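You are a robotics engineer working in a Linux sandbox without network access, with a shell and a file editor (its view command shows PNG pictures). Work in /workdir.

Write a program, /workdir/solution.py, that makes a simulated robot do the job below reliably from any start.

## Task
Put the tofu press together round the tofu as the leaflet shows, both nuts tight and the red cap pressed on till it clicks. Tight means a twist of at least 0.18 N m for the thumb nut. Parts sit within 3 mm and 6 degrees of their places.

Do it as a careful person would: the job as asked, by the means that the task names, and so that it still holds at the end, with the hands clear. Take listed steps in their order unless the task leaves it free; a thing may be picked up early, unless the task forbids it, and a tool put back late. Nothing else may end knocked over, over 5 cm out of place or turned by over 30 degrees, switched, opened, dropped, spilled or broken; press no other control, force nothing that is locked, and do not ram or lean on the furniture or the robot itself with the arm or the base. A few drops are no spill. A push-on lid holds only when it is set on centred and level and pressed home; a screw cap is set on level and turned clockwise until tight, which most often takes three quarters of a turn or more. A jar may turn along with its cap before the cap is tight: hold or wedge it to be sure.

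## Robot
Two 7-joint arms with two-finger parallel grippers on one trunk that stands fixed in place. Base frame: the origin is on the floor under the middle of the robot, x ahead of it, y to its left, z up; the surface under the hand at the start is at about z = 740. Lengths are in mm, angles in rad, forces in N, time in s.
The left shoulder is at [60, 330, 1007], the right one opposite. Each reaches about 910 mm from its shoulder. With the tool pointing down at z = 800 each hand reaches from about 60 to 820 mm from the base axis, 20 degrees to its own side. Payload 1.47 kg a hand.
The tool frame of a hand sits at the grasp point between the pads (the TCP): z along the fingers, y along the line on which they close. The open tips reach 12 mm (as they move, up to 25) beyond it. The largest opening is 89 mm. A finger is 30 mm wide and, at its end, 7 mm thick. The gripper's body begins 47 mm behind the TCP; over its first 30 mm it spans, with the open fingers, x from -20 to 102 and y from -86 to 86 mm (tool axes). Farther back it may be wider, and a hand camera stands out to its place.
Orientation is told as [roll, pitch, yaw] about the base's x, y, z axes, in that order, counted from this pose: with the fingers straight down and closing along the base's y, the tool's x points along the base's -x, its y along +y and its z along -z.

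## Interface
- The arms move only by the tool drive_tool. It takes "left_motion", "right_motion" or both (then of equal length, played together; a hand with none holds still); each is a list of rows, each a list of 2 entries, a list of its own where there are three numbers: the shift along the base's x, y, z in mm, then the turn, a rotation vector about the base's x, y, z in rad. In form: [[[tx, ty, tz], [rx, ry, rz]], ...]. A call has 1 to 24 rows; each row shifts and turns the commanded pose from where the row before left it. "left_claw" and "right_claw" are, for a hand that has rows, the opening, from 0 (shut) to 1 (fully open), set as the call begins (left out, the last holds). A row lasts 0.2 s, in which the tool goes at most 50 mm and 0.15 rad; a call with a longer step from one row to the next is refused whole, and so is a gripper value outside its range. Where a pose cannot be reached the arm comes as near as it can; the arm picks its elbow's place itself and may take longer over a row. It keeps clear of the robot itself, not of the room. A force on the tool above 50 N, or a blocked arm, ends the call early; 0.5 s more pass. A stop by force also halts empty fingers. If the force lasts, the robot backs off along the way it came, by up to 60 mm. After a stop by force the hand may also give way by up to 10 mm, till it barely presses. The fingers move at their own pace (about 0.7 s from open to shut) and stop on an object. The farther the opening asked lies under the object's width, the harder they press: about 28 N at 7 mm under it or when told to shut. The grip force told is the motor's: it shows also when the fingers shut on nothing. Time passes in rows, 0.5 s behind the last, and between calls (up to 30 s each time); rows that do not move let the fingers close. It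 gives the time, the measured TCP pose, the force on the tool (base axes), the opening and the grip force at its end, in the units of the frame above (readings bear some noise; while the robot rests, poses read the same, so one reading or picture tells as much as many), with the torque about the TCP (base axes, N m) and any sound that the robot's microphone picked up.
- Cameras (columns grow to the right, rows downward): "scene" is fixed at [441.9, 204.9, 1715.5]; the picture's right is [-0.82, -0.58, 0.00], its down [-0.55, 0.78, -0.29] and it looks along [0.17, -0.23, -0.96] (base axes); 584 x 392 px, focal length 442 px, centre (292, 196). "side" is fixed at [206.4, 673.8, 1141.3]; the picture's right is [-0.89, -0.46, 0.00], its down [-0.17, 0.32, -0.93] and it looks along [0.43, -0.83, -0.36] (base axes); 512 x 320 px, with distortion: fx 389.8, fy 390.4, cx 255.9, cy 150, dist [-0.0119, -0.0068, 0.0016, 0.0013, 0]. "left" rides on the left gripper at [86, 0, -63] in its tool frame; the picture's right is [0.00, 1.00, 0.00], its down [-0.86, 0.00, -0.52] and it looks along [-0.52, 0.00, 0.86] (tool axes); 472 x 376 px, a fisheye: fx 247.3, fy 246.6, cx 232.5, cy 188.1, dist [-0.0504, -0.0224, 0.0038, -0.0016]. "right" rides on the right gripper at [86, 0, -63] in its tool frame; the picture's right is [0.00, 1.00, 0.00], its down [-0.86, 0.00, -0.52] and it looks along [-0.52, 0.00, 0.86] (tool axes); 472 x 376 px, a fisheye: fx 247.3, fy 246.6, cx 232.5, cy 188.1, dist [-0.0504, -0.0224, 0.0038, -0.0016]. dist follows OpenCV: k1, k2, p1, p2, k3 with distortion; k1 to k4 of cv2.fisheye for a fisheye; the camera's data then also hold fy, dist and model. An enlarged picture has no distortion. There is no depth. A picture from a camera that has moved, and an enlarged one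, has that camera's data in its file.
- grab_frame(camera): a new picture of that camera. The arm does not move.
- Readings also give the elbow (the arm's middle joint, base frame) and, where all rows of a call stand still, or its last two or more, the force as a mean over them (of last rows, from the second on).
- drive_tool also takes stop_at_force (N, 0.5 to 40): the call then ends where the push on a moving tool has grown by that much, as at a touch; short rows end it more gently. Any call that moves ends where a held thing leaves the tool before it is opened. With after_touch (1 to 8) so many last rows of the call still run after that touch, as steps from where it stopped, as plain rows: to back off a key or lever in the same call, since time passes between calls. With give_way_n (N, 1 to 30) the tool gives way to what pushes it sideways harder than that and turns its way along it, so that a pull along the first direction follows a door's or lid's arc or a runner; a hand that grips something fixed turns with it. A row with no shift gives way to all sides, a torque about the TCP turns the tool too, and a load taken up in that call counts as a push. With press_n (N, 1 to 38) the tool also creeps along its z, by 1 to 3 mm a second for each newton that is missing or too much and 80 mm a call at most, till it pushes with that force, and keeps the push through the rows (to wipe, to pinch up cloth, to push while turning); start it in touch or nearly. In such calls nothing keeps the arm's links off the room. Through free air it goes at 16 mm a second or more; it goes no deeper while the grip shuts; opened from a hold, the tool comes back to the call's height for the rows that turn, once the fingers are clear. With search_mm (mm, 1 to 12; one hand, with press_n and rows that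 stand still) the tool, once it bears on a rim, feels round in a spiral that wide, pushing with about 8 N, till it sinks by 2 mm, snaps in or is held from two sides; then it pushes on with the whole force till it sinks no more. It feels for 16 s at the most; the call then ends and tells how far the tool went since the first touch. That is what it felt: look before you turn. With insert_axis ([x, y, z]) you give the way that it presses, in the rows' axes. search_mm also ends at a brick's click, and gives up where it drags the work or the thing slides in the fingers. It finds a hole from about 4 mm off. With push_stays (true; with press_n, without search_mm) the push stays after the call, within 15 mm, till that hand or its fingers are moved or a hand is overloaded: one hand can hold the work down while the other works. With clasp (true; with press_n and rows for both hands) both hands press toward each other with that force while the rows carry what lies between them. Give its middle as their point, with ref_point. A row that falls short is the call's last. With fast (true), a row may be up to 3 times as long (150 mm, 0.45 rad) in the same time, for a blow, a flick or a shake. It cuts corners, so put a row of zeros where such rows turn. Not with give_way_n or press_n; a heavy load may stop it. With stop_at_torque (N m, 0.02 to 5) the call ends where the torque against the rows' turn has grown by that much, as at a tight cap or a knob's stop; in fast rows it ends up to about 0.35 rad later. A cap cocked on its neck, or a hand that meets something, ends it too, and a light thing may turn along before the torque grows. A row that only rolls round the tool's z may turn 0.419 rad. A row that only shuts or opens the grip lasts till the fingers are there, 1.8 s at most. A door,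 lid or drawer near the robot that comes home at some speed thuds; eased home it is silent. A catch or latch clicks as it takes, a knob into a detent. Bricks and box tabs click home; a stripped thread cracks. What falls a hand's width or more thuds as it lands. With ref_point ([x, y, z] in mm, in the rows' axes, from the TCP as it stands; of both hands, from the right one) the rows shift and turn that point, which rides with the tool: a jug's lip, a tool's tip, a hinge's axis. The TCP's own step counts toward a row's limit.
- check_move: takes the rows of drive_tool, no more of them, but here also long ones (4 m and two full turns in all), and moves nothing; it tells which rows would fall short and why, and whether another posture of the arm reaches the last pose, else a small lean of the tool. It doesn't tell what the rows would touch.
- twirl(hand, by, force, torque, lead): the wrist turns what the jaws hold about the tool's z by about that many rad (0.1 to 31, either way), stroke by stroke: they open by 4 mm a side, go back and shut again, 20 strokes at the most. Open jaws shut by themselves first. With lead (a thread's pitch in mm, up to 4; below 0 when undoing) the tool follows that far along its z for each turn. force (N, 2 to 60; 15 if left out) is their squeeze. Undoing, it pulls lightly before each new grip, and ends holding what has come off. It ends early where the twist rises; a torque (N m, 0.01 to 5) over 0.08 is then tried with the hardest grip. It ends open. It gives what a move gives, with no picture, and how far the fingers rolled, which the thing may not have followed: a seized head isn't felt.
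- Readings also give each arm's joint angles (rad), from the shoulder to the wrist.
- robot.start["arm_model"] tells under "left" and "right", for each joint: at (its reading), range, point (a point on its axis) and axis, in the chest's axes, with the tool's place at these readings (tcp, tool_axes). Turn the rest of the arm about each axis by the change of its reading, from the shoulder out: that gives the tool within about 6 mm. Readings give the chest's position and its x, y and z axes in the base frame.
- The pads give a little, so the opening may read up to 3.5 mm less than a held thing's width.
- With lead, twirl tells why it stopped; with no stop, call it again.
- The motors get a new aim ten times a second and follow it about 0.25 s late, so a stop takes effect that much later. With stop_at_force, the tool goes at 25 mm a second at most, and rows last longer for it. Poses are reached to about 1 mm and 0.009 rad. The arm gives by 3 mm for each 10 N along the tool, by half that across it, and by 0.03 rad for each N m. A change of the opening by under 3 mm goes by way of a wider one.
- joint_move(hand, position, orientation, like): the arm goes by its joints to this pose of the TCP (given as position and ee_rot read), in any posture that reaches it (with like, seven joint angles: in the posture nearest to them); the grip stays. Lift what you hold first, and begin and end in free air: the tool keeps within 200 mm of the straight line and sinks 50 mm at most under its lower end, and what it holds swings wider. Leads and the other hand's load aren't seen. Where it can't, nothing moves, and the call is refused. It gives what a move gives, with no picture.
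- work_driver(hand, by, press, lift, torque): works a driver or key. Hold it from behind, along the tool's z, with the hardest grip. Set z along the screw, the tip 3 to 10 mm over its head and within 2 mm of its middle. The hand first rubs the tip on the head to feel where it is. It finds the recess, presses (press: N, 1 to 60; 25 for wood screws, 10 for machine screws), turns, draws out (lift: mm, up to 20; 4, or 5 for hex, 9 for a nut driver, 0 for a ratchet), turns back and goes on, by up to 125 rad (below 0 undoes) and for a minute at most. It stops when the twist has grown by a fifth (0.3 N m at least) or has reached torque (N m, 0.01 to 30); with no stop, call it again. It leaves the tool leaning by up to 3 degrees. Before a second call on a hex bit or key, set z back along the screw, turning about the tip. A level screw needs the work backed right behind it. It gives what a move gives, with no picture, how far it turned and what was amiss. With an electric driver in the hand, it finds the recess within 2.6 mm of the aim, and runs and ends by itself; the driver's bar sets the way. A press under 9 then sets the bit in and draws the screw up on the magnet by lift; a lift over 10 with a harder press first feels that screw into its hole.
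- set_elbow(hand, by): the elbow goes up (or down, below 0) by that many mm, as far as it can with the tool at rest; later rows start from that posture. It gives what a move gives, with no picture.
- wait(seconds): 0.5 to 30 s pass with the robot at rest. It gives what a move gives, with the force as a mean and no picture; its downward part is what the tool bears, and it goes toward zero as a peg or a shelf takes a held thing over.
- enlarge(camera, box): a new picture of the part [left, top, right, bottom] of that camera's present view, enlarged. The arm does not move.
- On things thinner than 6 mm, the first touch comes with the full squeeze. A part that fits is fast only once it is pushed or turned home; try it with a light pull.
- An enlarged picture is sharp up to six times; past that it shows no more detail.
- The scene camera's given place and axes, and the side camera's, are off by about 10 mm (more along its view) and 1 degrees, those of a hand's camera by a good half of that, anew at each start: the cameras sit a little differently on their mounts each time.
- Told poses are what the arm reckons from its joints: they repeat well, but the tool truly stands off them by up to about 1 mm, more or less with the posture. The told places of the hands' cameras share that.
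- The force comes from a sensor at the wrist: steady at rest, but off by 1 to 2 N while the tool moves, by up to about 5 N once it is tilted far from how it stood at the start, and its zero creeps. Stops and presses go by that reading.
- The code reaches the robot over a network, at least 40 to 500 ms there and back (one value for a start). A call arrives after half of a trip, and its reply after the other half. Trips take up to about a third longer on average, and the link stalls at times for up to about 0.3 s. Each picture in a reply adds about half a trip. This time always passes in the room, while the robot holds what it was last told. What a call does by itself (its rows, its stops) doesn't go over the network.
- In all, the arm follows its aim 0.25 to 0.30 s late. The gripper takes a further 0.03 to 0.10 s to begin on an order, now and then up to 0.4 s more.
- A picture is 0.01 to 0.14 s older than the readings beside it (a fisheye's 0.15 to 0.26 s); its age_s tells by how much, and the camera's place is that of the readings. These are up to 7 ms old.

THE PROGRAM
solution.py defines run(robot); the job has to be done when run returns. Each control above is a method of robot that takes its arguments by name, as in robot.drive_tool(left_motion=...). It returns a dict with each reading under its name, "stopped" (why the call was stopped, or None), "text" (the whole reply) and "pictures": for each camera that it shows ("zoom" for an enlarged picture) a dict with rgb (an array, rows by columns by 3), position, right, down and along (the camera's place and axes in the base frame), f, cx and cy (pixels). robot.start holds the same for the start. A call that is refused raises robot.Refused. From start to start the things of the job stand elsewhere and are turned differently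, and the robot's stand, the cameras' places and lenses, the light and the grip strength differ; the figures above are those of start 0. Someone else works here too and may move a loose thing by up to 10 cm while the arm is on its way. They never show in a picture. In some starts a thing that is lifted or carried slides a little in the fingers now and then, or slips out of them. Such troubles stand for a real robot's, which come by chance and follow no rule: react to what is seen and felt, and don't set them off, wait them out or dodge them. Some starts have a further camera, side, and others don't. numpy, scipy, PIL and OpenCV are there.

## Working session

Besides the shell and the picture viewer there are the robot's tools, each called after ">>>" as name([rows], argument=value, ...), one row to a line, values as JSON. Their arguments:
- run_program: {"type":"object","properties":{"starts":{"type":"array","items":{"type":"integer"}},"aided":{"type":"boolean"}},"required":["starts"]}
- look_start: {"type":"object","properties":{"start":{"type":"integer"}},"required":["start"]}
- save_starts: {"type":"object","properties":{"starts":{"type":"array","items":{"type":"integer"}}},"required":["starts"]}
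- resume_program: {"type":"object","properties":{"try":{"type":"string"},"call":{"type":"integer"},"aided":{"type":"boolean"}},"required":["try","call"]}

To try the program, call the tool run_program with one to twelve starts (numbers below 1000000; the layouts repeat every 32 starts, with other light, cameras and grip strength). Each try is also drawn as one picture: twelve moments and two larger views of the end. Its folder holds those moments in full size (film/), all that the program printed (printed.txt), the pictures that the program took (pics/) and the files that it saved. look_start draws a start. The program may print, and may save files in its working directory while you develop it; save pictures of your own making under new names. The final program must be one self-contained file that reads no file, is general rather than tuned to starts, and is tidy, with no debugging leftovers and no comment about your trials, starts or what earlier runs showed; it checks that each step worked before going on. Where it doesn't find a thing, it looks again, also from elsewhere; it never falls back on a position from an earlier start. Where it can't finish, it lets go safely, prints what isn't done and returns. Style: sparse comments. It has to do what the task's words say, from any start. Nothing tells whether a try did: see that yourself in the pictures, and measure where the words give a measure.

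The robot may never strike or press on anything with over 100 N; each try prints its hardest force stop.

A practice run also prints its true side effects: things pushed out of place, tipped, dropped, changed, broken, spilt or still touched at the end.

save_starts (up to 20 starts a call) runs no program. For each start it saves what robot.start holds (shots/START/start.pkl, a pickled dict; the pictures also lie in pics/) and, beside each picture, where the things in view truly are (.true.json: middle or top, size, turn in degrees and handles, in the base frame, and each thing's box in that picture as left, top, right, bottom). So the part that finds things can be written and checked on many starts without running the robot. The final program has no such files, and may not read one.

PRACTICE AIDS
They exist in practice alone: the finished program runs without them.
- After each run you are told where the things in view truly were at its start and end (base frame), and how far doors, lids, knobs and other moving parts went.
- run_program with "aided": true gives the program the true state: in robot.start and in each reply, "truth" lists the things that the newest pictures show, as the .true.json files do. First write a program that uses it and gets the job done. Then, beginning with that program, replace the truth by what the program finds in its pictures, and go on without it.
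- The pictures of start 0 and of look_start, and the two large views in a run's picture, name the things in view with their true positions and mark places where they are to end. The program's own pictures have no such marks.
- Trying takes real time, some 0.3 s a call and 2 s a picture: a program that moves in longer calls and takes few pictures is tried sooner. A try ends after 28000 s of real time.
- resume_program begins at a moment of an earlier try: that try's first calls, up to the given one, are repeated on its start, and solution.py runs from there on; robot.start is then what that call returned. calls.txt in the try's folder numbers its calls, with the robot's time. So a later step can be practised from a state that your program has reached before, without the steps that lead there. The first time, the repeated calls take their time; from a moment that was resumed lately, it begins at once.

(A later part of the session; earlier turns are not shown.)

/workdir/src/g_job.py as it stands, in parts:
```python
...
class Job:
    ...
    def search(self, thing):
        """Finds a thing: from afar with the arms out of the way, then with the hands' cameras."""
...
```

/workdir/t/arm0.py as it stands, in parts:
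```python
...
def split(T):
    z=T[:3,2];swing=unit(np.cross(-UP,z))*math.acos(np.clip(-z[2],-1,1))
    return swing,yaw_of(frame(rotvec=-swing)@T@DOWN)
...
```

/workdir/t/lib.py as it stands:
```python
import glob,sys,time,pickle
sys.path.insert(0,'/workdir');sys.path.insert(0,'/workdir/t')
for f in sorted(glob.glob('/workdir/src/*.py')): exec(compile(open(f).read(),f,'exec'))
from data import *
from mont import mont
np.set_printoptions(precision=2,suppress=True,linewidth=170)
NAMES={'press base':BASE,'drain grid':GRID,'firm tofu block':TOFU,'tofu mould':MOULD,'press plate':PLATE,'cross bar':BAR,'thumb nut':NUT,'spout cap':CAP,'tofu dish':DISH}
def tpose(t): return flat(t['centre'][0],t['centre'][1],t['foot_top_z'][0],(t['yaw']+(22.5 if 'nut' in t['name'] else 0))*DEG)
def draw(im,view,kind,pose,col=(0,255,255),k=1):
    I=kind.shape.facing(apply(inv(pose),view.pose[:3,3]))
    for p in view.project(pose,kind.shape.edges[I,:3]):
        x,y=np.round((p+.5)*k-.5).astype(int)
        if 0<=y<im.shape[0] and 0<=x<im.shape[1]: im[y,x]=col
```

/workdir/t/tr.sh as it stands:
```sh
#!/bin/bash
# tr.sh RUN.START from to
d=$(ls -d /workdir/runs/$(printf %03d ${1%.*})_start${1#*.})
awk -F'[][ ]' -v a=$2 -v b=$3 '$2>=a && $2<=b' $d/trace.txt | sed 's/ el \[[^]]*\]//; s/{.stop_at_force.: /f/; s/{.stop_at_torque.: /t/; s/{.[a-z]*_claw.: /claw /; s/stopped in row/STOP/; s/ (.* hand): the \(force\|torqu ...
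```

```bash
cd /workdir && sed -n 372,548p runs/023_start73/trace.txt | grep -v "look\|  fit" | cut -c1-260
```

```text
[236 386s] == mount bar real 603 cpu 83
[236 386s] -- take bar real 603 cpu 84
[237 391s]   . r 10 [-168.5 -256.6    7.7]  [431.0, -200.3, 924.8] F [0.6, -0.1, 0.1] M 0.01 w 72.0 0.1 j7 -1.129 el [ 0.35 -0.21 -0.02  2.39  0.01  0.96] 
[238 393s]   . r 4 [ -74.8 -114.2    0.2]  [356.4, -314.6, 925.6] F [0.8, 0.0, 0.3] M 0.01 w 72.0 0.1 j7 -1.101 el [ 0.19 -0.57 -0.13  2.68 -0.09  1.03] 
[239 394s]   . r 3 [-37.7 -56.9  81.2]  [318.2, -371.2, 1007.0] F [0.1, 0.0, 0.3] M 0.0 w 72.0 0.2 j7 -1.115 el [ 0.11 -0.79 -0.2   2.56 -0.14  1.36] 
[240 396s]   . r 4 [-18.2 -28.8  -0.2]  [300.2, -399.8, 1006.5] F [0.5, 0.2, 0.2] M 0.01 w 72.0 0.0 j7 -1.127 el [ 0.05 -0.84 -0.24  2.58 -0.18  1.39] 
[241 396s] chose left tilt -20 cost 1.22 open 47 relay
[242 398s]   . l 5 [ 82.5 -57.6 -81.4]  [381.7, 342.7, 924.6] F [-0.1, -0.1, 0.0] M 0.0 w 70.1 0.0 j7 1.143 el [-0.06 -0.49 -0.01  2.64  0.07  0.96] 
[243 401s]   . l 11 [ 303.1 -211.7    0.4]  [685.1, 130.9, 925.8] F [0.1, -0.1, 0.4] M 0.0 w 70.1 0.1 j7 1.567 el [0.14 0.49 0.13 1.59 0.21 0.82] 
[244 404s]   . l 8 [109.6 -76.7 -80.3]  [795.0, 53.9, 845.2] F [-0.1, -0.2, 0.4] M 0.01 w 70.1 0.2 j7 1.689 el [0.24 1.08 0.12 0.87 0.21 0.86] 
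[245 405s]   . l 1 [0. 0. 0.] {'left_claw': 47.4} [795.1, 53.9, 845.2] F [-0.2, 0.0, 0.2] M 0.0 w 47.3 0.2 j7 1.689 el [0.24 1.08 0.12 0.87 0.21 0.86] 
[247 405s] chose left tilt -20 cost 1.22 open 47 relay
[248 407s]   . l 4 [ -0.1   3.3 -52.8]  [794.9, 57.2, 791.9] F [-0.1, -0.1, 0.3] M 0.0 w 47.3 0.0 j7 1.658 el [0.24 1.15 0.13 0.89 0.22 0.78] 
[249 408s]   . l 2 [ 0.  -0.  -1.7]  [795.0, 57.0, 791.2] F [-0.1, -0.1, 0.3] M 0.01 w 47.3 0.1 j7 1.658 el [0.24 1.15 0.13 0.89 0.22 0.78] 
[250 408s]    moved cross bar [846.   0. 748.] 84.0 0
[251 408s] chose left tilt -20 cost 1.22 open 47 relay
[252 411s]   . l 6 [-0.   0.2 54.2]  [794.6, 57.2, 844.6] F [-0.2, -0.1, 0.2] M 0.02 w 47.3 0.1 j7 1.682 el [0.24 1.07 0.12 0.88 0.22 0.86] 
[253 411s] !! SETBACK the bar is no longer where it was
[253 411s] -- clear_hands real 637 cpu 86
[254 416s]   . l 16 [-357.2  247.6   80.4]  [436.9, 304.1, 924.6] F [-0.2, -0.1, 0.2] M 0.0 w 47.3 0.0 j7 1.794 el [ 0.07 -0.31 -0.04  2.51  0.11  0.87] 
[255 418s]   . l 5 [-109.4   76.9   82.2]  [327.6, 381.6, 1007.5] F [-0.2, -0.1, -0.3] M 0.01 w 47.3 0.1 j7 1.787 el [-0.1  -0.73 -0.08  2.54 -0.04  1.32] 
[256 419s]   . l 4 [-27.6  18.4  -0.7]  [301.0, 399.0, 1006.3] F [-0.3, -0.2, 0.0] M 0.0 w 47.3 0.0 j7 1.772 el [-0.14 -0.81 -0.1   2.58 -0.07  1.37] 
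[257 419s] -- search bar real 648 cpu 87
[259 419s] -- inspect bar real 654 cpu 88
[260 423s]   . r 1 [0. 0. 0.] {'right_claw': 88.9} [300.7, -399.7, 1006.3] F [0.7, -0.1, -0.3] M 0.02 w 88.8 0.0 j7 -1.127 el [ 0.05 -0.84 -0.24  2.58 -0.18  1.39] 
[261 425s]   . r 5 [ 73.2  65.6 -66.3]  [374.6, -334.6, 940.5] F [0.6, 0.0, -0.1] M 0.02 w 88.8 0.1 j7 -1.264 el [ 0.24 -0.53 -0.24  2.6  -0.13  1.07] 
[262 427s]   . r 7 [170.1 153.6  -0.5]  [544.5, -180.4, 939.5] F [0.7, -0.2, -0.1] M 0.03 w 88.8 0.0 j7 -1.815 el [ 0.46  0.15 -0.17  1.94  0.03  1.05] 
[263 429s]   . r 9 [146.6 130.5   0.5]  [690.8, -50.3, 940.3] F [0.7, -0.1, -0.2] M 0.01 w 88.8 0.0 j7 -2.313 el [ 0.42  0.94 -0.01  0.72  0.01  1.49] 
[265 433s]   . r 16 [-0.5 -1.4 -0.3]  [690.5, -51.1, 939.8] F [0.6, 0.1, 0.1] M 0.0 w 88.8 0.1 j7 -0.833 el [ 0.5   0.93 -0.21  0.75  0.16  1.48] 
[267 437s]   . r 16 [ 15.4 -41.5   0.2]  [705.8, -93.1, 940.2] F [0.5, -0.1, 0.0] M 0.02 w 88.8 0.1 j7 0.564 el [ 0.54  0.95 -0.47  0.75  0.38  1.5 ] 
[269 439s]   . r set_elbow [0. 0. 0.] {'by': 200} [705.8, -93.1, 940.2] F [0.4, -0.1, -0.1] M 0.02 w 88.8 0.0 j7 0.564 el [ 0.54  0.95 -0.47  0.75  0.38  1.5 ]  right hand out of reach, approached as far as the arm can: row 1
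[270 443s]   . r 16 [ 3.6 -3.6 -0.2]  [709.6, -97.1, 940.1] F [0.4, 0.0, 0.1] M 0.02 w 88.8 0.0 j7 2.054 el [ 0.58  0.99 -0.63  0.72  0.52  1.53] 
[271 443s] GATHER bar v084 [843.0, -15.0, 760.0] [832.5, -27.1, 764.8] err [-13.5 -27.1  16.8] -84.0 tilt 0/0
[272 444s]   . r set_elbow [0. 0. 0.] {'by': 200} [709.6, -96.9, 940.1] F [0.5, -0.3, 0.2] M 0.01 w 88.8 0.0 j7 2.091 el [ 0.53  0.97 -0.48  0.73  0.39  1.51]  right hand out of reach, approached as far as the arm can: row 1
[273 445s]   . r set_elbow [0. 0. 0.] {'by': 200} [709.4, -96.0, 940.4] F [0.5, 0.3, -0.1] M 0.01 w 88.8 0.1 j7 2.178 el [ 0.41  0.93 -0.15  0.74  0.12  1.48]  right hand out of reach, approached as far as the arm can: row 1
[274 447s]   . r 5 [ 3.1 -6.6 -0.4]  [712.1, -103.2, 940.1] F [0.6, 0.2, 0.2] M 0.01 w 88.8 0.2 j7 2.176 el [ 0.4   0.93 -0.15  0.73  0.13  1.48] 
[276 451s]   . r 16 [-3.1  4.9 -0.1]  [709.2, -98.3, 939.8] F [0.4, 0.1, -0.1] M 0.02 w 88.8 0.0 j7 0.712 el [ 0.32  0.92  0.06  0.76 -0.05  1.47] 
[278 455s]   . r 16 [-15.8  41.7   0.2]  [693.5, -56.5, 939.6] F [0.5, -0.2, 0.1] M 0.02 w 88.8 0.0 j7 -0.696 el [ 0.29  0.93  0.28  0.75 -0.23  1.48] 
[280 456s]   . r set_elbow [0. 0. 0.] {'by': 200} [693.5, -56.5, 939.7] F [0.5, -0.1, 0.3] M 0.02 w 88.8 0.1 j7 -0.695 el [ 0.29  0.93  0.28  0.75 -0.23  1.48]  right hand out of reach, approached as far as the arm can: row 1
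[281 460s]   . r 16 [-2.   0.6  0.3]  [691.4, -56.3, 940.5] F [0.3, -0.1, 0.0] M 0.01 w 88.8 0.0 j7 -2.173 el [ 0.21  0.95  0.49  0.76 -0.39  1.49] 
[282 460s] MADE_OUT bar v088 [832.5, -27.1, 764.8] ((0, 0, 0), array([846.4,   0.2, 740. ]), 'err [0.4 0.2 0. ] -0.3 tilt 0/0')
[282 460s] == mount bar real 702 cpu 91
[282 460s] -- check_stack real 702 cpu 91
[283 465s]   . r set_elbow [0. 0. 0.] {'by': 200} [691.4, -56.7, 940.3] F [0.8, 0.1, 0.4] M 0.01 w 88.8 0.1 j7 -2.217 el [ 0.28  0.92  0.32  0.78 -0.26  1.47]  right hand out of reach, approached as far as the arm can: row 1
[284 466s]   . r set_elbow [0. 0. 0.] {'by': 200} [691.4, -56.6, 940.2] F [0.7, 0.0, 0.3] M 0.01 w 88.8 0.0 j7 -2.217 el [ 0.28  0.92  0.32  0.78 -0.26  1.47]  right hand out of reach, approached as far as the arm can: row 1
[285 469s]   . r 11 [-244.6 -214.5    0.3]  [446.0, -271.5, 940.0] F [0.8, -0.2, 0.3] M 0.0 w 88.8 0.1 j7 -2.07 el [-0.03 -0.24  0.17  2.37  0.05  1.  ] 
[286 471s]   . r 6 [-121.5 -107.    66.8]  [324.6, -378.7, 1007.3] F [0.5, -0.1, 0.2] M 0.0 w 88.8 0.1 j7 -2.08 el [-0.16 -0.73 -0.01  2.54 -0.01  1.34] 
[287 472s]   . r 4 [-24.6 -21.3  -0.5]  [299.7, -399.6, 1006.4] F [0.4, 0.1, 0.2] M 0.01 w 88.8 0.1 j7 -2.105 el [-0.22 -0.82 -0.05  2.59 -0.04  1.37] 
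[288 474s]   . l 1 [0. 0. 0.] {'left_claw': 88.9} [300.6, 398.9, 1006.6] F [-0.2, -0.3, -0.2] M 0.0 w 88.8 0.0 j7 1.772 el [-0.14 -0.82 -0.1   2.58 -0.07  1.37] 
[289 475s]   . l 5 [ 67.9 -71.8 -66.6]  [368.6, 327.1, 940.5] F [-0.1, -0.2, 0.1] M 0.0 w 88.8 0.1 j7 1.904 el [-0.05 -0.53  0.05  2.61  0.03  1.07] 
[290 478s]   . l 6 [ 135.6 -143.5   -0.5]  [503.7, 184.4, 939.8] F [-0.1, -0.2, -0.1] M -0.01 w 88.8 0.2 j7 2.164 el [ 0.05  0.02  0.27  2.1  -0.01  1.03] 
[291 481s]   . l 7 [ 91.  -96.5   0.2]  [594.9, 87.3, 939.7] F [-0.3, -0.1, -0.1] M 0.0 w 88.8 0.2 j7 2.288 el [ 0.18  0.43  0.3   1.58 -0.13  1.15] 
[293 485s]   . l 16 [ 46.9 -28.8   0.3]  [641.3, 58.3, 940.4] F [-0.4, -0.3, -0.1] M -0.01 w 88.8 0.0 j7 0.846 el [ 0.12  0.68  0.49  1.23 -0.31  1.3 ] 
[295 486s]   . l set_elbow [0. 0. 0.] {'by': 200} [641.4, 58.3, 940.5] F [-0.4, -0.2, 0.0] M 0.0 w 88.8 0.1 j7 0.77 el [ 0.27  0.64  0.26  1.24 -0.16  1.28]  left hand out of reach, approached as far as the arm can: row 1
[296 490s]   . l 16 [-27.1 -47.9  -0.5]  [614.5, 11.0, 939.5] F [-0.3, -0.2, -0.2] M -0.01 w 88.8 0.1 j7 -0.593 el [ 0.19  0.68  0.52  1.24 -0.33  1.3 ] 
[298 492s]   . l set_elbow [0. 0. 0.] {'by': 200} [614.5, 10.9, 939.5] F [-0.3, -0.4, 0.0] M 0.0 w 88.8 0.0 j7 -0.649 el [ 0.29  0.65  0.35  1.25 -0.22  1.28]  left hand out of reach, approached as far as the arm can: row 1
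[299 492s]   . l set_elbow [0. 0. 0.] {'by': 200} [614.5, 11.0, 939.5] F [-0.3, -0.2, -0.1] M 0.0 w 88.8 0.0 j7 -0.649 el [ 0.29  0.65  0.35  1.25 -0.22  1.28]  left hand out of reach, approached as far as the arm can: row 1
[300 496s]   . l 16 [-49.4  25.1   0.5]  [564.8, 35.7, 940.9] F [-0.3, -0.2, -0.1] M 0.0 w 88.8 0.1 j7 -2.094 el [ 0.02  0.48  0.64  1.57 -0.31  1.19] 
[301 496s] -- take bar real 745 cpu 93
[302 499s]   . l set_elbow [0. 0. 0.] {'by': 200} [564.8, 36.0, 940.2] F [-0.2, -0.3, 0.0] M -0.01 w 88.8 0.0 j7 -2.178 el [ 0.22  0.43  0.38  1.58 -0.17  1.17]  left hand out of reach, approached as far as the arm can: row 1
[303 502s]   . l 9 [-151.3  207.9    0.7]  [412.8, 244.0, 940.7] F [-0.2, -0.1, -0.3] M 0.0 w 88.8 0.0 j7 -2.077 el [ 0.   -0.34  0.22  2.45  0.09  1.02] 
[304 503s]   . l 4 [-75.  104.    0.2]  [338.4, 347.7, 940.7] F [-0.2, -0.4, -0.3] M -0.01 w 88.8 0.1 j7 -2.049 el [-0.13 -0.66  0.06  2.69  0.04  1.11] 
[305 505s]   . l 6 [-38.4  52.3  66.1]  [300.5, 399.5, 1007.0] F [-0.3, -0.3, -0.2] M -0.01 w 88.8 0.0 j7 -2.059 el [-0.23 -0.81 -0.04  2.58 -0.03  1.37] 
[306 505s] chose right tilt 40 cost 2.66 open 54 relay
[307 507s]   . r 5 [ 83.4  57.1 -81.4]  [384.4, -342.3, 925.4] F [0.5, 0.1, 0.1] M 0.01 w 88.8 0.1 j7 -1.951 el [-0.11 -0.5   0.01  2.65  0.13  0.94] 
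[308 510s]   . r 11 [304.7 209.3  -0.4]  [688.1, -133.6, 924.9] F [-0.6, -0.2, 0.3] M -0.01 w 88.8 0.1 j7 -1.646 el [0.1  0.43 0.15 1.76 0.52 0.6 ] 
[309 512s]   . r 9 [140.1  95.9 -78.9]  [828.1, -38.2, 846.0] F [-1.3, -0.7, 0.6] M -0.04 w 88.8 0.0 j7 -1.477 el [0.18 1.12 0.21 0.93 0.51 0.59] 
[310 514s]   . r 1 [0. 0. 0.] {'right_claw': 54.1} [828.1, -38.2, 846.0] F [-1.4, -0.4, 0.4] M -0.06 w 54.0 0.1 j7 -1.477 el [0.18 1.12 0.21 0.93 0.51 0.59] 
[312 514s] chose right tilt 40 cost 2.66 open 54 relay
[313 515s]   . r 4 [ -0.2   0.8 -53.2]  [828.0, -37.2, 792.5] F [-1.5, -0.3, 0.4] M -0.08 w 54.0 0.0 j7 -1.52 el [0.19 1.23 0.24 0.88 0.51 0.53] 
[314 516s]   . r 2 [-0.1 -0.1 -1.9]  [828.0, -37.5, 790.6] F [-1.4, -0.6, 0.4] M -0.06 w 54.0 0.1 j7 -1.534 el [0.18 1.23 0.25 0.89 0.52 0.52] 
[316 519s]   . r 7 [  7.4  11.2 -14. ] {'stop_at_force': 4} [835.3, -26.5, 776.3] F [-1.3, -0.6, -0.2] M -0.06 w 54.0 0.1 j7 -1.489 el [0.22 1.34 0.23 0.72 0.49 0.57] 
[317 520s]   . r 1 [0. 0. 0.] {'right_claw': 19.0} [835.2, -26.4, 777.8] F [-2.1, -0.3, 2.6] M 0.0 w 27.6 27.5 j7 -1.492 el [0.22 1.34 0.23 0.72 0.49 0.57] 
[318 522s]   . r 6 [ 0.  0. 25.] {'stop_at_force': 8} [835.1, -26.7, 802.1] F [-1.2, -0.6, -0.2] M -0.05 w 27.1 26.3 j7 -1.471 el [0.21 1.28 0.22 0.77 0.48 0.58] 
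[319 522s]    moved cross bar [847.   0. 772.] 81.0 1
[321 522s] -- lay_down right real 782 cpu 95
[323 526s]   . r set_elbow [0. 0. 0.] {'by': 200} [835.2, -26.3, 802.2] F [-1.2, -0.6, -0.2] M -0.04 w 27.1 26.4 j7 -1.471 el [0.21 1.28 0.22 0.77 0.48 0.58]  right hand out of reach, approached as far as the arm can: row 1
[324 529s]   . r 14 [-300.5 -106.1   -5.8]  [535.6, -132.4, 796.6] F [0.0, -1.5, 0.0] M 0.17 w 27.1 26.5 j7 -0.733 el [ 0.77  0.49 -0.03  2.37  1.11 -0.55] 
[325 532s]   . r 13 [  0.   0. -24.] {'stop_at_force': 2.5} [535.6, -132.8, 778.5] F [-0.2, -1.8, 0.9] M 0.22 w 27.1 26.0 j7 -0.646 el [ 0.73  0.54 -0.    2.38  1.02 -0.59] stopped in row 12 (right hand): the force on 
[326 533s]   . r 1 [0. 0. 0.] {'right_claw': 39.1} [535.6, -132.9, 778.5] F [-0.2, -1.8, 0.5] M 0.2 w 39.1 0.2 j7 -0.646 el [ 0.73  0.54 -0.    2.38  1.02 -0.59] 
[327 536s]   . r 7 [-19.6   1.2  22. ] {'stop_at_force': 8} [515.9, -131.0, 800.3] F [-0.3, -1.8, 0.2] M 0.19 w 39.1 0.0 j7 -0.716 el [ 0.79  0.45 -0.01  2.43  1.13 -0.58] 
[328 537s]   . r 5 [ 0.  0. 65.]  [515.8, -131.4, 865.4] F [-0.3, -1.7, 0.2] M 0.18 w 39.1 0.1 j7 -1.216 el [ 0.86  0.29 -0.06  2.33  1.58 -0.52] 
[328 537s] -- take bar real 797 cpu 95
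[329 537s] check right hand would fall short: row 3, 4 (row 3: the arm is stretched; short by 207.0 mm and 0.017 rad; another posture of the arm reaches the last pose)
[330 537s] check right hand would fall short: row 3, 4 (row 3: the arm is stretched; short by 129.0 mm and 0.017 rad; another posture of the arm reaches the last pose)
[331 537s] check right hand would fall short: row 3, 4 (row 3: the arm is stretched; short by 207.0 mm and 0.017 rad; another posture of the arm reaches the last pose)
[332 537s] check right hand would fall short: row 3, 4 (row 3: the arm is stretched; short by 160.0 mm and 0.017 rad; another posture of the arm reaches the last pose)
[333 537s] check right hand would fall short: row 3, 4 (row 3: the arm is stretched; short by 251.0 mm and 0.017 rad; another posture of the arm reaches the last pose)
[334 537s] check right hand would fall short: row 3, 4 (row 3: the arm is stretched; short by 59.0 mm and 0.0 rad; another posture of the arm reaches the last pose)
[335 540s]   . r 8 [-117.7 -146.5   59.6]  [398.3, -278.5, 925.4] F [0.3, -1.0, 0.0] M 0.06 w 39.1 0.1 j7 -3.063 el [ 1.22 -0.25 -0.81  2.33  2.65 -0.74] 
[336 542s]   . r 5 [-78.7 -97.1  81.4]  [319.3, -374.9, 1005.9] F [0.4, -0.4, 0.2] M 0.01 w 39.1 0.1 j7 -3.061 el [ 1.59 -1.01 -0.92  2.3   2.34 -1.56] 
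[337 543s]   . r set_elbow [0. 0. 0.] {'by': 200} [319.4, -374.7, 1006.3] F [0.3, -0.2, 0.1] M 0.01 w 39.1 0.2 j7 -3.06 el [ 1.59 -1.01 -0.93  2.3   2.34 -1.56]  right hand out of reach, approached as far as the arm can: row 1
[338 544s]   . r 4 [-19.4 -25.3   0.5]  [307.8, -388.5, 1006.3] F [0.2, -0.2, 0.2] M 0.01 w 39.1 0.0 j7 -3.063 el [ 1.61 -1.11 -0.91  2.32  2.33 -1.65]  right hand out of reach, approached as far as the arm can: row 1 (row 1: joint 6, 7 at its end (1 is at the
[339 544s] chose left tilt 0 cost 0.00 open 44 
[340 546s]   . l 4 [ 29.4 -58.7 -82. ]  [329.5, 341.1, 924.8] F [-0.1, -0.3, -0.2] M -0.01 w 88.8 0.2 j7 -1.998 el [-0.11 -0.68  0.07  2.75  0.04  1.07] 
[341 548s]   . l 4 [  59.1 -117.6    0.2]  [388.8, 224.0, 925.4] F [0.0, -0.3, -0.3] M -0.01 w 88.8 0.0 j7 -1.906 el [ 0.04 -0.39  0.26  2.54  0.12  0.98] 
[342 550s]   . l 6 [  87.9 -176.4   -0.4]  [476.3, 47.6, 924.2] F [0.0, -0.2, 0.0] M -0.01 w 88.8 0.0 j7 -1.785 el [ 0.18  0.17  0.43  1.98 -0.09  1.01] 
[343 553s]   . l 11 [  88.4 -176.   -81.3]  [564.5, -128.2, 843.7] F [-0.4, -0.1, -0.1] M -0.01 w 88.8 0.0 j7 -1.862 el [ 0.51  0.93  0.42  1.07 -0.35  1.21] 
[344 555s]   . l 1 [0. 0. 0.] {'left_claw': 44.0} [564.9, -128.5, 843.5] F [-0.2, -0.4, -0.2] M 0.0 w 43.7 0.1 j7 -1.869 el [ 0.51  0.93  0.42  1.06 -0.35  1.22] 
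[345 555s]    moved cross bar [ 564. -129.  748.] 21.0 0
[346 556s]   . r set_elbow [0. 0. 0.] {'by': 200} [308.2, -388.7, 1006.5] F [0.2, -0.2, 0.0] M 0.02 w 39.1 0.0 j7 -3.063 el [ 1.61 -1.11 -0.92  2.31  2.33 -1.65]  right hand out of reach, approached as far as the arm can: row 1
[347 557s]   . r 12 [ -8.2 -11.3   0.3]  [307.3, -388.1, 1005.9] F [0.4, 0.0, 0.2] M 0.01 w 39.1 0.1 j7 -3.065 el [ 1.61 -1.11 -0.91  2.33  2.32 -1.65]  right hand out of reach, approached as far as the arm can: row 2 (row 2: joint 6, 7 at its end (1 is at the
[348 557s] chose left tilt 0 cost 0.00 open 44 
[349 559s]   . l 4 [ -0.6  -1.2 -53.5]  [564.6, -129.7, 789.8] F [0.0, -0.3, -0.2] M 0.0 w 43.7 0.2 j7 -1.864 el [ 0.5   0.99  0.41  1.12 -0.38  1.09] 
[350 560s]   . l 2 [-0.1 -0.  -1.9]  [564.5, -129.9, 788.0] F [-0.1, -0.3, -0.1] M -0.01 w 43.7 0.1 j7 -1.876 el [ 0.51  1.    0.41  1.1  -0.38  1.11] 
[352 562s]   . l 7 [ -0.2   0.3 -20. ] {'stop_at_force': 4} [564.3, -129.8, 767.8] F [-0.2, -0.4, 0.0] M -0.01 w 43.7 0.1 j7 -1.871 el [ 0.51  1.03  0.4   1.11 -0.39  1.07] 
[353 564s]   . l 1 [0. 0. 0.] {'left_claw': 19.0} [564.1, -129.6, 767.5] F [0.0, -0.4, -0.2] M -0.01 w 25.9 27.3 j7 -1.871 el [ 0.51  1.03  0.4   1.11 -0.39  1.07] 
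[354 566s]   . l 6 [ 0.  0. 25.] {'stop_at_force': 8} [564.1, -129.5, 792.8] F [-0.2, -0.3, -0.8] M -0.01 w 25.9 27.5 j7 -1.876 el [ 0.5   0.99  0.41  1.1  -0.38  1.11] 
[355 566s]    moved cross bar [ 564. -129.  773.] 21.0 0
[357 566s] -- insert left real 832 cpu 97
[358 568s]   . l set_elbow [0. 0. 0.] {'by': 200} [564.0, -129.4, 792.7] F [-0.3, -0.3, -0.5] M -0.01 w 25.9 27.0 j7 -1.937 el [ 0.59  0.96  0.26  1.11 -0.24  1.09]  left hand out of reach, approached as far as the arm can: row 1
[359 570s]   . l set_elbow [0. 0. 0.] {'by': 200} [564.0, -129.5, 792.6] F [-0.1, -0.4, -0.7] M -0.01 w 25.9 27.2 j7 -1.937 el [ 0.59  0.97  0.26  1.11 -0.24  1.09]  left hand out of reach, approached as far as the arm can: row 1
[360 572s]   . l 12 [ 37.1 184.5 132.7]  [601.1, 54.7, 925.5] F [-0.1, -0.3, -0.7] M 0.0 w 25.9 28.0 j7 -2.169 el [ 0.25  0.52  0.29  1.48 -0.15  1.17] 
[361 572s]    moved cross bar [601.  55. 906.] 24.0 0
[364 574s]   . l 3 [ -0.6   0.7 -13.2]  [600.9, 55.8, 912.1] F [-0.3, -0.2, -0.6] M -0.01 w 25.9 27.4 j7 -2.168 el [ 0.25  0.53  0.28  1.5  -0.15  1.14] 
[365 576s]   . l 2 [-0.2 -0.2 -1.9]  [601.0, 55.9, 910.0] F [-0.2, -0.2, -0.7] M 0.0 w 25.9 27.4 j7 -2.168 el [ 0.25  0.53  0.28  1.51 -0.15  1.13] 
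[366 576s]   . l 2 [-0.2 -0.2 -1.9]  [600.5, 54.9, 908.7] F [-0.3, -0.3, -0.4] M -0.01 w 25.9 26.7 j7 -2.166 el [ 0.25  0.53  0.28  1.51 -0.15  1.13] 
[367 578s]   . l 2 [-0.   0.1 -2.1]  [599.8, 55.5, 906.7] F [-0.2, -0.2, -0.8] M -0.01 w 25.9 27.4 j7 -2.159 el [ 0.25  0.53  0.28  1.52 -0.16  1.12] 
[368 583s]   . l 22 [  0.    0.  -32.4] {'stop_at_force': 3} [600.6, 55.4, 878.1] F [0.2, -0.4, 0.0] M 0.0 w 25.9 26.9 j7 -2.152 el [ 0.25  0.56  0.28  1.55 -0.17  1.06] stopped in row 22 (left hand): the force on t
[369 584s]   . l 1 [0. 0. 0.] {'left_claw': 37.9} [600.7, 55.4, 878.1] F [-0.2, -0.3, -0.2] M -0.01 w 37.9 0.1 j7 -2.152 el [ 0.25  0.56  0.28  1.55 -0.17  1.06] 
[370 585s]   . l 5 [ 0.  0. 65.]  [600.1, 55.1, 943.3] F [-0.2, -0.3, -0.1] M 0.0 w 37.9 0.0 j7 -2.164 el [ 0.25  0.5   0.29  1.45 -0.15  1.22] 
[370 585s] -- verify left bar real 856 cpu 97
[371 585s]    moved cross bar [601.  56. 859.] 24.0 0
```

```bash
cd /workdir && t/tr.sh 23.66 251 298
```

```text
[251 410s] == mount bar real 639 cpu 81
[251 410s] -- take bar real 639 cpu 82
[252 416s]   . r 12 [-217.9 -290.3    4.1]  [457.8, -189.0, 925.0] F [-0.3, -0.4, -0.5] M 0.02 w 72.3 0.2 j7 -1.922 
[253 418s]   . r 5 [ -98.4 -131.8    0. ]  [360.4, -320.7, 925.3] F [0.0, 0.2, -0.2] M -0.01 w 72.3 0.1 j7 -1.953 
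[254 420s]   . r 7 [-60.4 -79.3  81.6]  [299.7, -399.7, 1006.8] F [0.3, 0.0, -0.3] M -0.01 w 72.3 0.1 j7 -1.984 
[255 420s] chose left tilt 10 cost 1.70 open 47 relay
[256 422s]   . l 7 [146.8 -69.5 -83. ]  [449.0, 330.0, 925.7] F [0.0, 0.3, 0.1] M 0.0 w 56.4 0.0 j7 -1.237 
[257 426s]   . l 17 [ 351.  -167.   -81.8]  [799.6, 163.1, 843.3] F [0.2, 0.2, -0.2] M -0.02 w 56.4 0.1 j7 -1.679 
[258 427s]   . l 1 [0. 0. 0.] claw 47.4} [799.6, 163.1, 843.5] F [0.2, 0.2, -0.1] M -0.02 w 47.5 0.0 j7 -1.679 
[259 427s]    fit bar 1.00 [803.1 109.2 740. ] 81.4 [0. 0.] d [ 0.7 -2.2 -0. ] err [ 0.1  0.2 -0. ] 0.4 tilt 0/0
[259 427s]    fit base 0.97 [669.7 102.  739.4] -97.7 [ 0.1 -0. ] d [ 0.8 -0.4 -0. ] err [-0.3 -0.  -0.1] 0.3 tilt 0/0
[260 427s] chose left tilt 20 cost 1.82 open 47 relay
[261 429s]   . l 4 [  1.3   0.6 -51. ]  [800.6, 164.1, 791.8] F [0.2, 0.3, 0.1] M -0.03 w 47.5 0.1 j7 -1.841 
[262 430s]   . l 2 [ 0.1 -0.2 -1.7]  [800.8, 163.3, 790.1] F [0.1, 0.2, 0.2] M -0.02 w 47.5 0.0 j7 -1.84 
[263 430s]    fit bar 1.00 [803.4 109.5 739.9] 81.4 [0. 0.] d [ 0.4  0.3 -0.1] err [ 0.4  0.5 -0.1] 0.4 tilt 0/0
[264 432s]   . l 6 [  3.5  -5.4 -14.5] f4} [803.8, 158.5, 776.0] F [0.1, 0.0, -0.3] M -0.02 w 47.5 0.1 j7 -1.834 
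[265 434s]   . l 1 [0. 0. 0.] claw 19.0} [803.9, 158.5, 776.2] F [0.4, 0.2, -0.1] M -0.02 w 27.1 17.6 j7 -1.834 
[266 436s]   . l 6 [ 0.  0. 25.] f8} [804.2, 158.6, 801.4] F [0.2, 0.0, -0.7] M -0.02 w 26.7 16.2 j7 -1.817 
[267 436s]    moved cross bar [805. 110. 768.] -98.0 7
[268 436s]    fit bar 1.00 [805.3 110.8 759.4] 82.5 [-1.4 -5.7] d [ 1.9  1.1 -5.6] err [0.1 0.  0.4] 0.5 tilt 6/7
[269 436s] -- lay_down left real 673 cpu 84
[271 442s]   . l 19 [-271.6   21.1   -6.4]  [532.2, 179.5, 795.1] F [0.2, 0.2, -0.8] M -0.03 w 26.1 15.3 j7 -2.405 
[272 445s]   . l 13 [  0.   0. -24.] f2.5} [532.9, 179.1, 780.1] F [-0.1, 0.1, 0.4] M -0.01 w 26.1 15.0 j7 -2.447 STOP 11
[273 446s]   . l 1 [0. 0. 0.] claw 38.1} [532.9, 179.1, 780.0] F [0.1, 0.3, 0.0] M -0.02 w 38.3 0.0 j7 -2.447 
[274 448s]   . l 6 [-4.2 12.3 22.9] f8} [528.1, 191.4, 802.7] F [0.1, 0.0, -0.1] M -0.01 w 38.3 0.1 j7 -2.41 
[275 450s]   . l 5 [ 0.  0. 65.]  [528.1, 191.5, 867.6] F [0.0, 0.4, 0.0] M -0.02 w 38.3 0.1 j7 -2.243 
[275 450s] -- take bar real 692 cpu 84
[276 450s] chose left tilt 0 cost 0.00 open 44 
[277 453s]   . l 11 [  4.2 -64.1 -24.7]  [532.4, 127.5, 843.2] F [0.1, 0.0, -0.2] M -0.01 w 38.3 0.0 j7 -1.218 
[278 454s]   . l 1 [0. 0. 0.] claw 44.0} [532.4, 127.5, 843.3] F [0.1, 0.0, -0.3] M 0.0 w 44.6 0.0 j7 -1.218 
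[279 454s]    moved firm tofu block [631. 115. 807.] 82.0 90
[279 454s]    moved tofu mould [624. 114. 810.] -98.0 90
[279 454s]    moved press plate [569. 100. 758.] -98.0 117
[279 454s]    moved cross bar [534. 127. 748.] -98.0 0
[279 454s]    fit bar 1.00 [533.4 127.1 739.9] 82.4 [0. 0.] d [ 1.2 -0.2 -0.1] err [-0.6  0.1 -0.1] 0.4 tilt 0/0
[279 454s]    fit base 0.80 [669.9  93.3 739.4] -97.5 [ 0.1 -0. ] d [ 0.3 -8.7 -0. ] err [ 0.  -8.7 -0.1] 0.5 tilt 0/0
[280 454s] chose left tilt 0 cost 0.00 open 44 
[281 456s]   . l 4 [  1.   -0.4 -53.5]  [538.2, 126.5, 800.4] F [-1.5, 1.4, 16.1] M 0.04 w 45.2 1.4 j7 -1.168 
[282 457s]   . l 2 [ -4.8   0.6 -12.6]  [539.6, 125.6, 799.5] F [-2.0, 4.7, 32.4] M 0.08 w 46.9 4.5 j7 -1.15 
[282 457s] !! SETBACK the left hand falls short of its aim
[282 457s] -- clear_hands real 703 cpu 85
[283 458s]   . l 1 [0. 0. 0.] claw 56.9} [535.9, 125.6, 796.4] F [-7.0, 4.9, 28.6] M 0.11 w 59.7 3.9 j7 -1.14 
[284 461s]   . l 11 [-137.6  160.1  128.6]  [389.9, 288.3, 906.0] F [-0.1, 0.5, 0.3] M 0.0 w 56.8 0.0 j7 -1.192 
[285 463s]   . l 5 [-70.2  88.8 100.9]  [319.9, 377.4, 1006.4] F [0.3, 0.3, -0.4] M 0.0 w 56.8 0.0 j7 -1.138 
[286 465s]   . l 4 [-19.9  22.6   0.5]  [300.8, 399.1, 1006.5] F [0.2, 0.0, -0.5] M -0.01 w 56.8 0.0 j7 -1.136 
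[287 465s]    moved press plate [573.  98. 758.] -99.0 117
[287 465s] == mount bar real 714 cpu 86
[287 465s] -- check_stack real 714 cpu 86
[288 467s]   . l 1 [0. 0. 0.] claw 88.9} [300.8, 399.0, 1006.5] F [0.2, 0.4, -0.2] M 0.0 w 88.8 0.1 j7 -1.133 
[289 469s]   . l 5 [ 71.3 -67.3 -66.5]  [371.7, 331.6, 940.1] F [0.1, 0.3, -0.3] M 0.0 w 88.8 0.0 j7 -1.299 
[290 471s]   . l 7 [ 166.8 -156.9   -0.1]  [539.2, 175.2, 940.7] F [0.2, 0.2, -0.6] M -0.01 w 88.8 0.2 j7 -1.831 
[291 473s]   . l 7 [ 94.3 -90.3  -0.7]  [633.1, 85.5, 939.3] F [0.1, 0.4, -0.4] M 0.0 w 88.8 0.1 j7 -2.21 
[293 477s]   . l 16 [ 52.3 -20.2   0.7]  [686.0, 64.7, 940.3] F [0.2, 0.4, -0.5] M 0.0 w 88.8 0.0 j7 -0.766 
[295 481s]   . l 16 [21.  51.7 -0.3]  [707.6, 116.2, 939.7] F [0.2, 0.2, -0.4] M 0.0 w 88.8 0.1 j7 0.623 
[297 485s]   . l 16 [-50.9  23.7   0.3]  [657.0, 140.3, 940.3] F [0.4, 0.4, -0.2] M 0.0 w 88.8 0.1 j7 2.047 
[298 485s]    fit base 0.82 [669.5 103.1 739.7] -97.6 [ 0.1 -0.1] d [-0.2  1.   0.3] err [-0.4  1.   0.2] 0.4 tilt 0/0
[298 485s]    fit plate 0.45 [685.1 102.9 815.6] -96.6 [ 0.1 -0.1] d [ 7.6  1.  -0.1] err [112.1   4.9  74.6] 2.4 tilt 0/117
[298 485s] !! SETBACK the plate has left its place
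[298 485s] -- clear_hands real 743 cpu 88
```

```bash
cd /workdir && ls runs/023_start66 | head -5; ls runs/023_start66/film; grep -n "^27[01]\b\|^ *27[01]" runs/023_start66/calls.txt | cut -c1-1500; grep -n "look" runs/023_start66/trace.txt | awk -F'[][ ]' '$2>=255 && $2<=290'; cat t/show.py | head -40
```

```text
calls.txt
film
film.png
pics
printed.txt
00_0s.png
01_52s.png
02_157s.png
03_255s.png
04_493s.png
05_758s.png
06_1041s.png
07_1292s.png
08_1772s.png
09_2183s.png
10_2832s.png
11_3038s.png
270:270 437.8 s check_move
271:271 442.4 s drive_tool
407:[259 427s] look left v083
414:[263 430s] look left v084
419:[267 436s] look left v085
421:[268 436s] look left v086
423:[269 436s] look scene v087
434:[279 454s] look left v088
450:[287 465s] look scene v089
exec(open('/workdir/t/lib.py').read())
KINDS={k.name:k for k in (*NAMES.values(),LEAFLET)}
def getview(run,i):
    d=pickle.load(open(glob.glob(f"/workdir/runs/{int(str(run).split(chr(46))[0]):03d}_start{(str(run).split(chr(46))+[chr(42)])[1]}"+f'/v{int(i):03d}.pkl')[0],'rb'))
    class C: correction=d['corr'];wood=d['wood'];mount=d['mount'] if 'mount' in d else told_pose(d['pic'])
    v=View(d['pic'],C);v.clear=np.unpackbits(d['clear'])[:v.clear.size].reshape(v.clear.shape);return v,d
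if __name__=='__main__':
    ims=[]
    for a in sys.argv[2:]:
        r,i=a.split(':') if ':' in a else (sys.argv[1],a)
        v,d=getview(r,i);im=d['pic']['rgb'].copy();held=[a[2] for a in d['arms']]
        for n,p,m in d['things']:
            if p is not None and n not in held: draw(im,v,KINDS[n],p)
        for p,w,n,h in d['arms']:
            if n: draw(im,v,KINDS[n],p@h,(255,0,255))
        im[cv2.morphologyEx(v.clear,cv2.MORPH_GRADIENT,np.ones((2,2)))>0]=(60,60,255);ims.append(im)
    mont(ims,'/workdir/t/a.png',min(len(ims),3))
```

```bash
cd /workdir && python3 t/show.py 23.66 85 87 88 89 && cat t/state.py | head -40
```

```text
exec(open('/workdir/t/show.py').read().split("if __name__")[0])
class R0:
    class Refused(Exception):pass
def job_at(run,i):
    v,D=getview(run,i);R=R0();n=int(run.split('.')[1]);R.start=load(n if n in STARTS else 0);J=Job(R);T=J.table
    for t,(n,p,m) in zip((T.leaflet,T.base,T.dish,*T.parts),D['things']): t.pose,t.mounted=p,m
    for a,(p,w,n,h) in zip(T.arms,D['arms']): a.pose,a.width=p,w;a.joints[6]=a.winding(p)-PI
    return J,v,D
```

View /workdir/t/a.png

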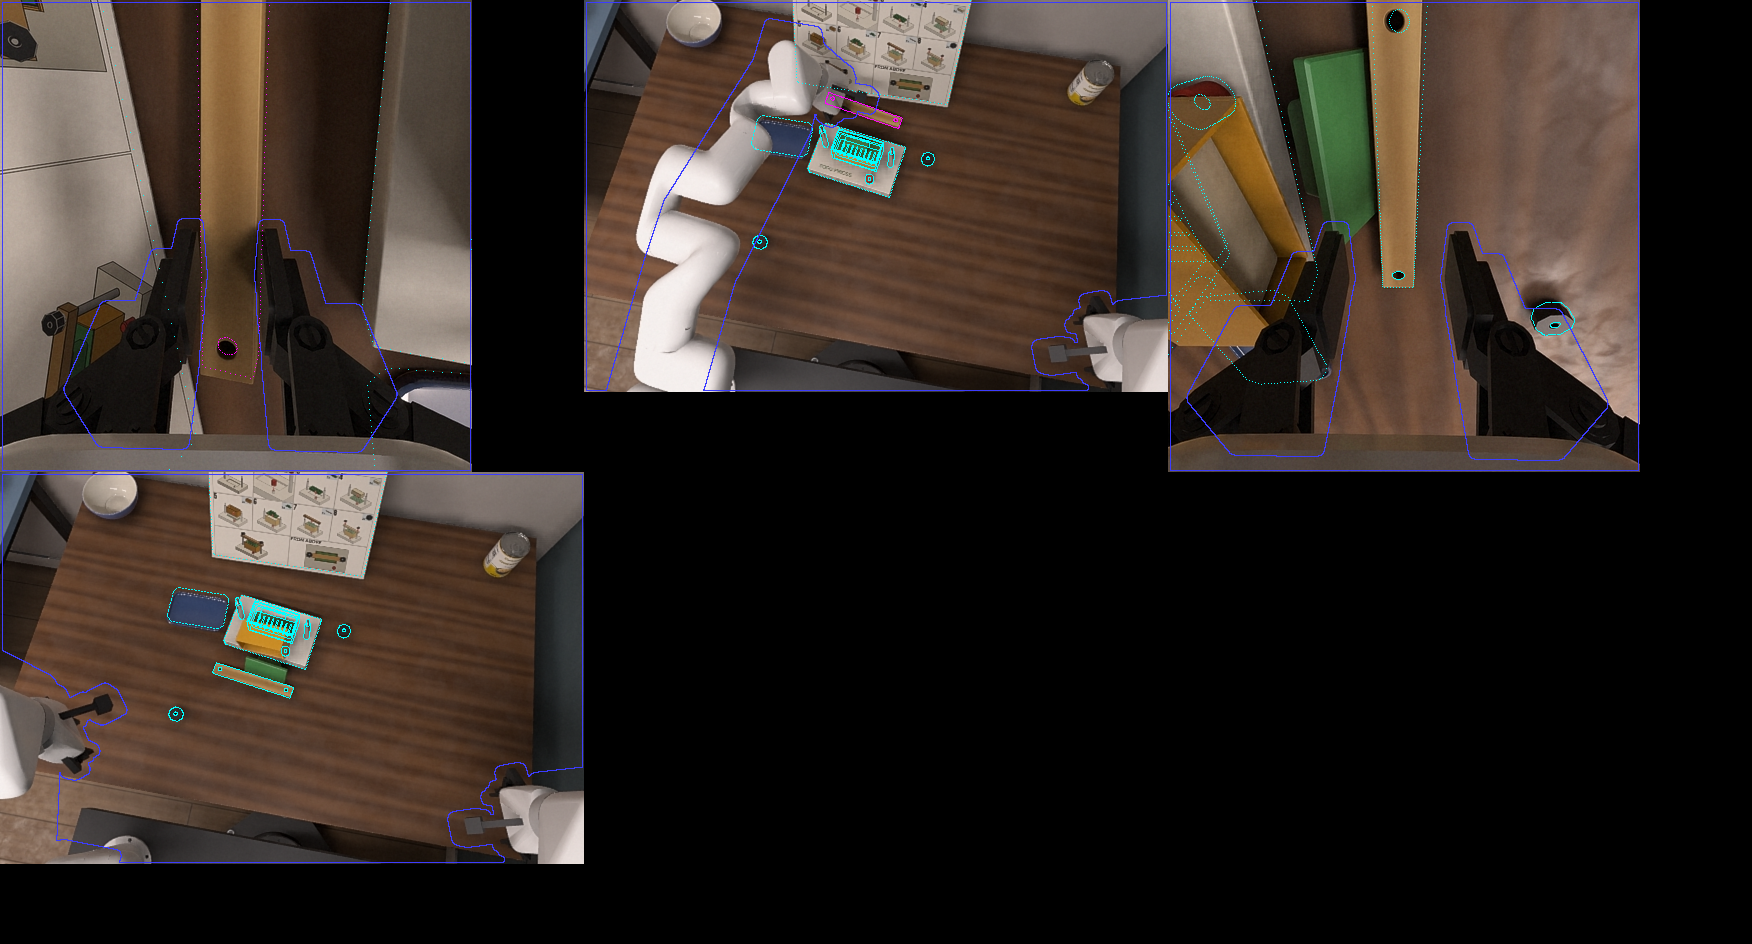

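```bash
cd /workdir && cat > solution.py <<'EOF'
def run(robot):
    def show(tag, r):
        e = robot.enlarge(camera="left", box=[94, 79, 377, 342])
        print(tag, r["left_position"], r["left_moment"], r["left_width"], r["left_grasp_force"], [(t["centre"], t["tilt"]) for t in e["truth"] if "bar" in t["name"]])
    show("start", robot.start)
    show("up", robot.drive_tool(left_motion=[[[0, 0, 40], [0, 0, 0]]]))
    show("up", robot.drive_tool(left_motion=[[[-10, 0, 40], [0, 0, 0]]] * 2))
    show("wait", robot.wait(seconds=2))
    show("wait", robot.wait(seconds=4))
EOF
```

```text
(no output)
```

>>> resume_program(try="023_start66", call=270, aided=true)

```text
start 66: the program ran to its end; ended at 449 s after 9 calls; force stops 0; side effects: tp bar is still touched; picture: runs/024_start66/film.png
truly, at the start (base frame, mm): press base middle [685.0, 96.0, 807.0], turned -90.0 degrees; drain grid middle [507.0, 45.0, 748.0], turned -90.0 degrees; firm tofu block middle [733.0, 458.0, 758.0], turned 158.0 degrees; tofu mould middle [706.0, -197.0, 769.0], turned -97.0 degrees; press plate middle [720.0, -319.0, 757.0], turned -180.0 degrees; cross bar middle [803.0, 109.0, 748.0], turned -99.0 degrees; thumb nut middle [416.0, 297.0, 749.0], turned 107.0 degrees; thumb nut middle [707.0, -80.0, 749.0], turned 140.0 degrees; spout cap middle [373.0, -111.0, 750.0], turned -90.0 degrees; tofu dish middle [695.0, 310.0, 745.0], turned -90.0 degrees
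truly, at the end (base frame, mm): press base middle [670.0, 102.0, 807.0], turned -98.0 degrees; drain grid middle [678.0, 102.0, 772.0], turned -98.0 degrees; firm tofu block middle [678.0, 101.0, 798.0], turned 82.0 degrees; tofu mould middle [677.0, 101.0, 799.0], turned -98.0 degrees; press plate middle [676.0, 102.0, 833.0], turned -98.0 degrees; cross bar middle [795.0, 120.0, 863.0], turned -87.0 degrees; thumb nut middle [416.0, 297.0, 749.0], turned 107.0 degrees; thumb nut middle [707.0, -80.0, 749.0], turned 140.0 degrees; spout cap middle [615.0, 60.0, 780.0], turned -53.0 degrees; leaflet middle [961.0, 100.0, 873.0], turned -89.0 degrees; tofu dish middle [695.0, 310.0, 745.0], turned -90.0 degrees
start [804.4, 158.4, 800.9] [-0.01, 0.03, -0.03] 26.7 16.7 [([805.0, 110.0, 767.0], 7)]
up [804.1, 158.5, 839.7] [-0.01, 0.02, -0.02] 26.7 16.0 [([808.0, 112.0, 796.0], 18)]
up [784.9, 157.7, 921.0] [-0.03, 0.05, -0.03] 26.1 15.2 [([795.0, 120.0, 863.0], 38)]
wait [784.8, 157.6, 920.9] [-0.01, 0.06, -0.04] 26.1 15.5 [([795.0, 120.0, 863.0], 38)]
wait [784.8, 157.6, 920.9] [-0.01, 0.04, -0.03] 26.1 15.2 [([795.0, 120.0, 863.0], 38)]
```

```bash
cd /workdir && cat > t/flip.py <<'EOF'
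import re,glob,sys,numpy as np
for d in sorted(sum((glob.glob('/workdir/runs/%03d_*'%int(r)) for r in sys.argv[1:]),[])):
    out=[];g0=[];g7=[]
    for l in open(d+'/trace.txt'):
        m=re.search(r'^\[(\d+).*\. ([lr]) .* F \[([^\]]*)\] M (\S+) w (\S+) (\S+) j7 (\S+) el \[([^\]]*)\](.*)',l)
        if m:
            j=np.array(m.group(8).split(),float)
            if j[5]<0.1 or abs(j[4])>1.4: out.append((int(m.group(1)),m.group(2),float(j[4]),float(j[5])))
            if "claw': 0.0" in l: g0.append(m.group(2)+m.group(6))
            if "claw': 19.0" in l: g7.append(m.group(2)+m.group(6))
    print(d[14:],*g0,'|',*g7,out[:7])
EOF
python3 t/flip.py 20 21 23
```

```text
020_start0 l26.7 r26.9 | l27.3 l22.1 []
020_start1 l26.9 l27.3 | l27.3 l27.2 [(80, 'r', -0.04, -0.07), (81, 'r', -0.05, -0.11), (82, 'r', -0.05, -0.11), (83, 'r', -0.01, 0.05), (84, 'r', 0.41, 0.07)]
020_start10 l26.6 r26.7 | r16.3 r17.6 l18.1 [(311, 'r', 0.48, -1.15), (312, 'r', 0.42, -1.17), (313, 'r', 0.43, -1.17), (314, 'r', 0.64, -1.05), (315, 'r', 0.29, -0.82), (316, 'r', 0.19, -0.8)]
020_start14 r26.5 r26.1 | l16.1 r16.7 []
020_start3 r21.8 l22.3 | r22.7 [(237, 'r', 0.35, -0.21), (240, 'r', 0.35, -0.21), (241, 'r', 0.29, -0.24), (242, 'r', 0.29, -0.24), (244, 'r', 0.29, -0.15), (245, 'r', 0.29, -0.15), (246, 'r', 0.31, -0.13)]
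020_start4 l27.0 r27.0 | r27.2 []
020_start45 r25.3 r25.6 | r21.9 r15.7 []
020_start47 r22.1 l21.6 | l18.8 l22.7 r20.7 [(488, 'l', 0.62, -0.17)]
020_start5 l26.9 r26.4 | r21.7 []
020_start6 r26.7 r26.5 | r19.3 []
020_start7 l26.3 r26.4 | l24.7 l21.8 []
020_start9 l26.6 r26.5 | l27.6 l26.9 []
021_start32 l23.1 r23.0 | l23.4 l23.1 [(442, 'r', 0.04, -0.06), (443, 'r', 0.03, -0.08), (444, 'r', 0.03, -0.13), (445, 'r', 0.03, -0.14), (446, 'r', -0.2, 0.08)]
021_start33 l26.7 l26.3 | l20.6 l17.2 [(71, 'r', -0.09, -0.12), (72, 'r', -0.08, -0.17), (73, 'r', -0.08, -0.17), (74, 'r', -0.1, 0.01)]
021_start34 l27.3 r26.6 | l17.0 l17.4 []
021_start35 r26.5 l26.4 | r27.1 [(241, 'r', 0.06, -0.17), (242, 'r', 0.06, -0.17), (245, 'r', 0.1, 0.09), (246, 'r', 0.1, 0.09), (255, 'r', 0.13, -0.84), (256, 'r', 0.13, -0.91), (257, 'r', 0.13, -0.91)]
021_start36 r27.3 r27.1 | r27.5 r27.9 []
021_start37 r26.6 l26.7 | r17.0 []
021_start38 r26.3 r26.2 | r17.2 []
021_start39 r25.4 l26.2 | l26.9 l26.4 []
021_start40 r27.0 l26.5 l26.9 | r27.5 r27.2 []
021_start41 r27.0 l26.6 | l28.0 l27.0 []
021_start42 r27.1 l27.3 | r27.2 r27.5 []
021_start43 r25.8 l25.9 | r16.3 r16.0 []
023_start44 r28.2 r26.4 r26.3 | l16.9 []
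023_start46 r24.6 r26.8 r27.0 | l27.2 r27.6 []
023_start64 r28.1 l26.9 r27.6 | l27.4 l27.6 []
023_start65 r27.9 l26.7 l27.0 l26.7 | l18.4 l16.9 []
023_start66 l21.9 | l17.6 [(412, 'l', -2.06, 0.36), (413, 'l', -2.23, 0.44), (414, 'l', -2.45, 0.26), (415, 'l', -2.46, 0.34), (416, 'l', -2.46, 0.34), (417, 'l', -2.43, 0.34), (418, 'l', -2.2, 0.23)]
023_start67 r23.4 r23.1 l22.9 | r24.0 [(240, 'r', -0.01, 0.07), (241, 'r', -0.01, 0.07), (286, 'r', -0.07, 0.07), (287, 'r', -0.07, 0.07), (295, 'r', 0.17, -0.82), (296, 'r', 0.15, -0.89), (297, 'r', 0.15, -0.89)]
023_start68 | []
023_start69 r23.0 r21.5 l21.6 | r18.0 []
023_start70 r28.1 r26.9 r27.1 | r26.3 []
023_start71 r21.3 l19.4 r19.9 | l16.4 l13.6 []
023_start72 r27.9 r26.3 l26.9 l27.0 | r22.1 r17.6 []
023_start73 r27.6 r22.3 | r27.5 l27.3 [(324, 'r', 1.11, -0.55), (325, 'r', 1.02, -0.59), (326, 'r', 1.02, -0.59), (327, 'r', 1.13, -0.58), (328, 'r', 1.58, -0.52), (335, 'r', 2.65, -0.74), (336, 'r', 2.34, -1.56)]
```

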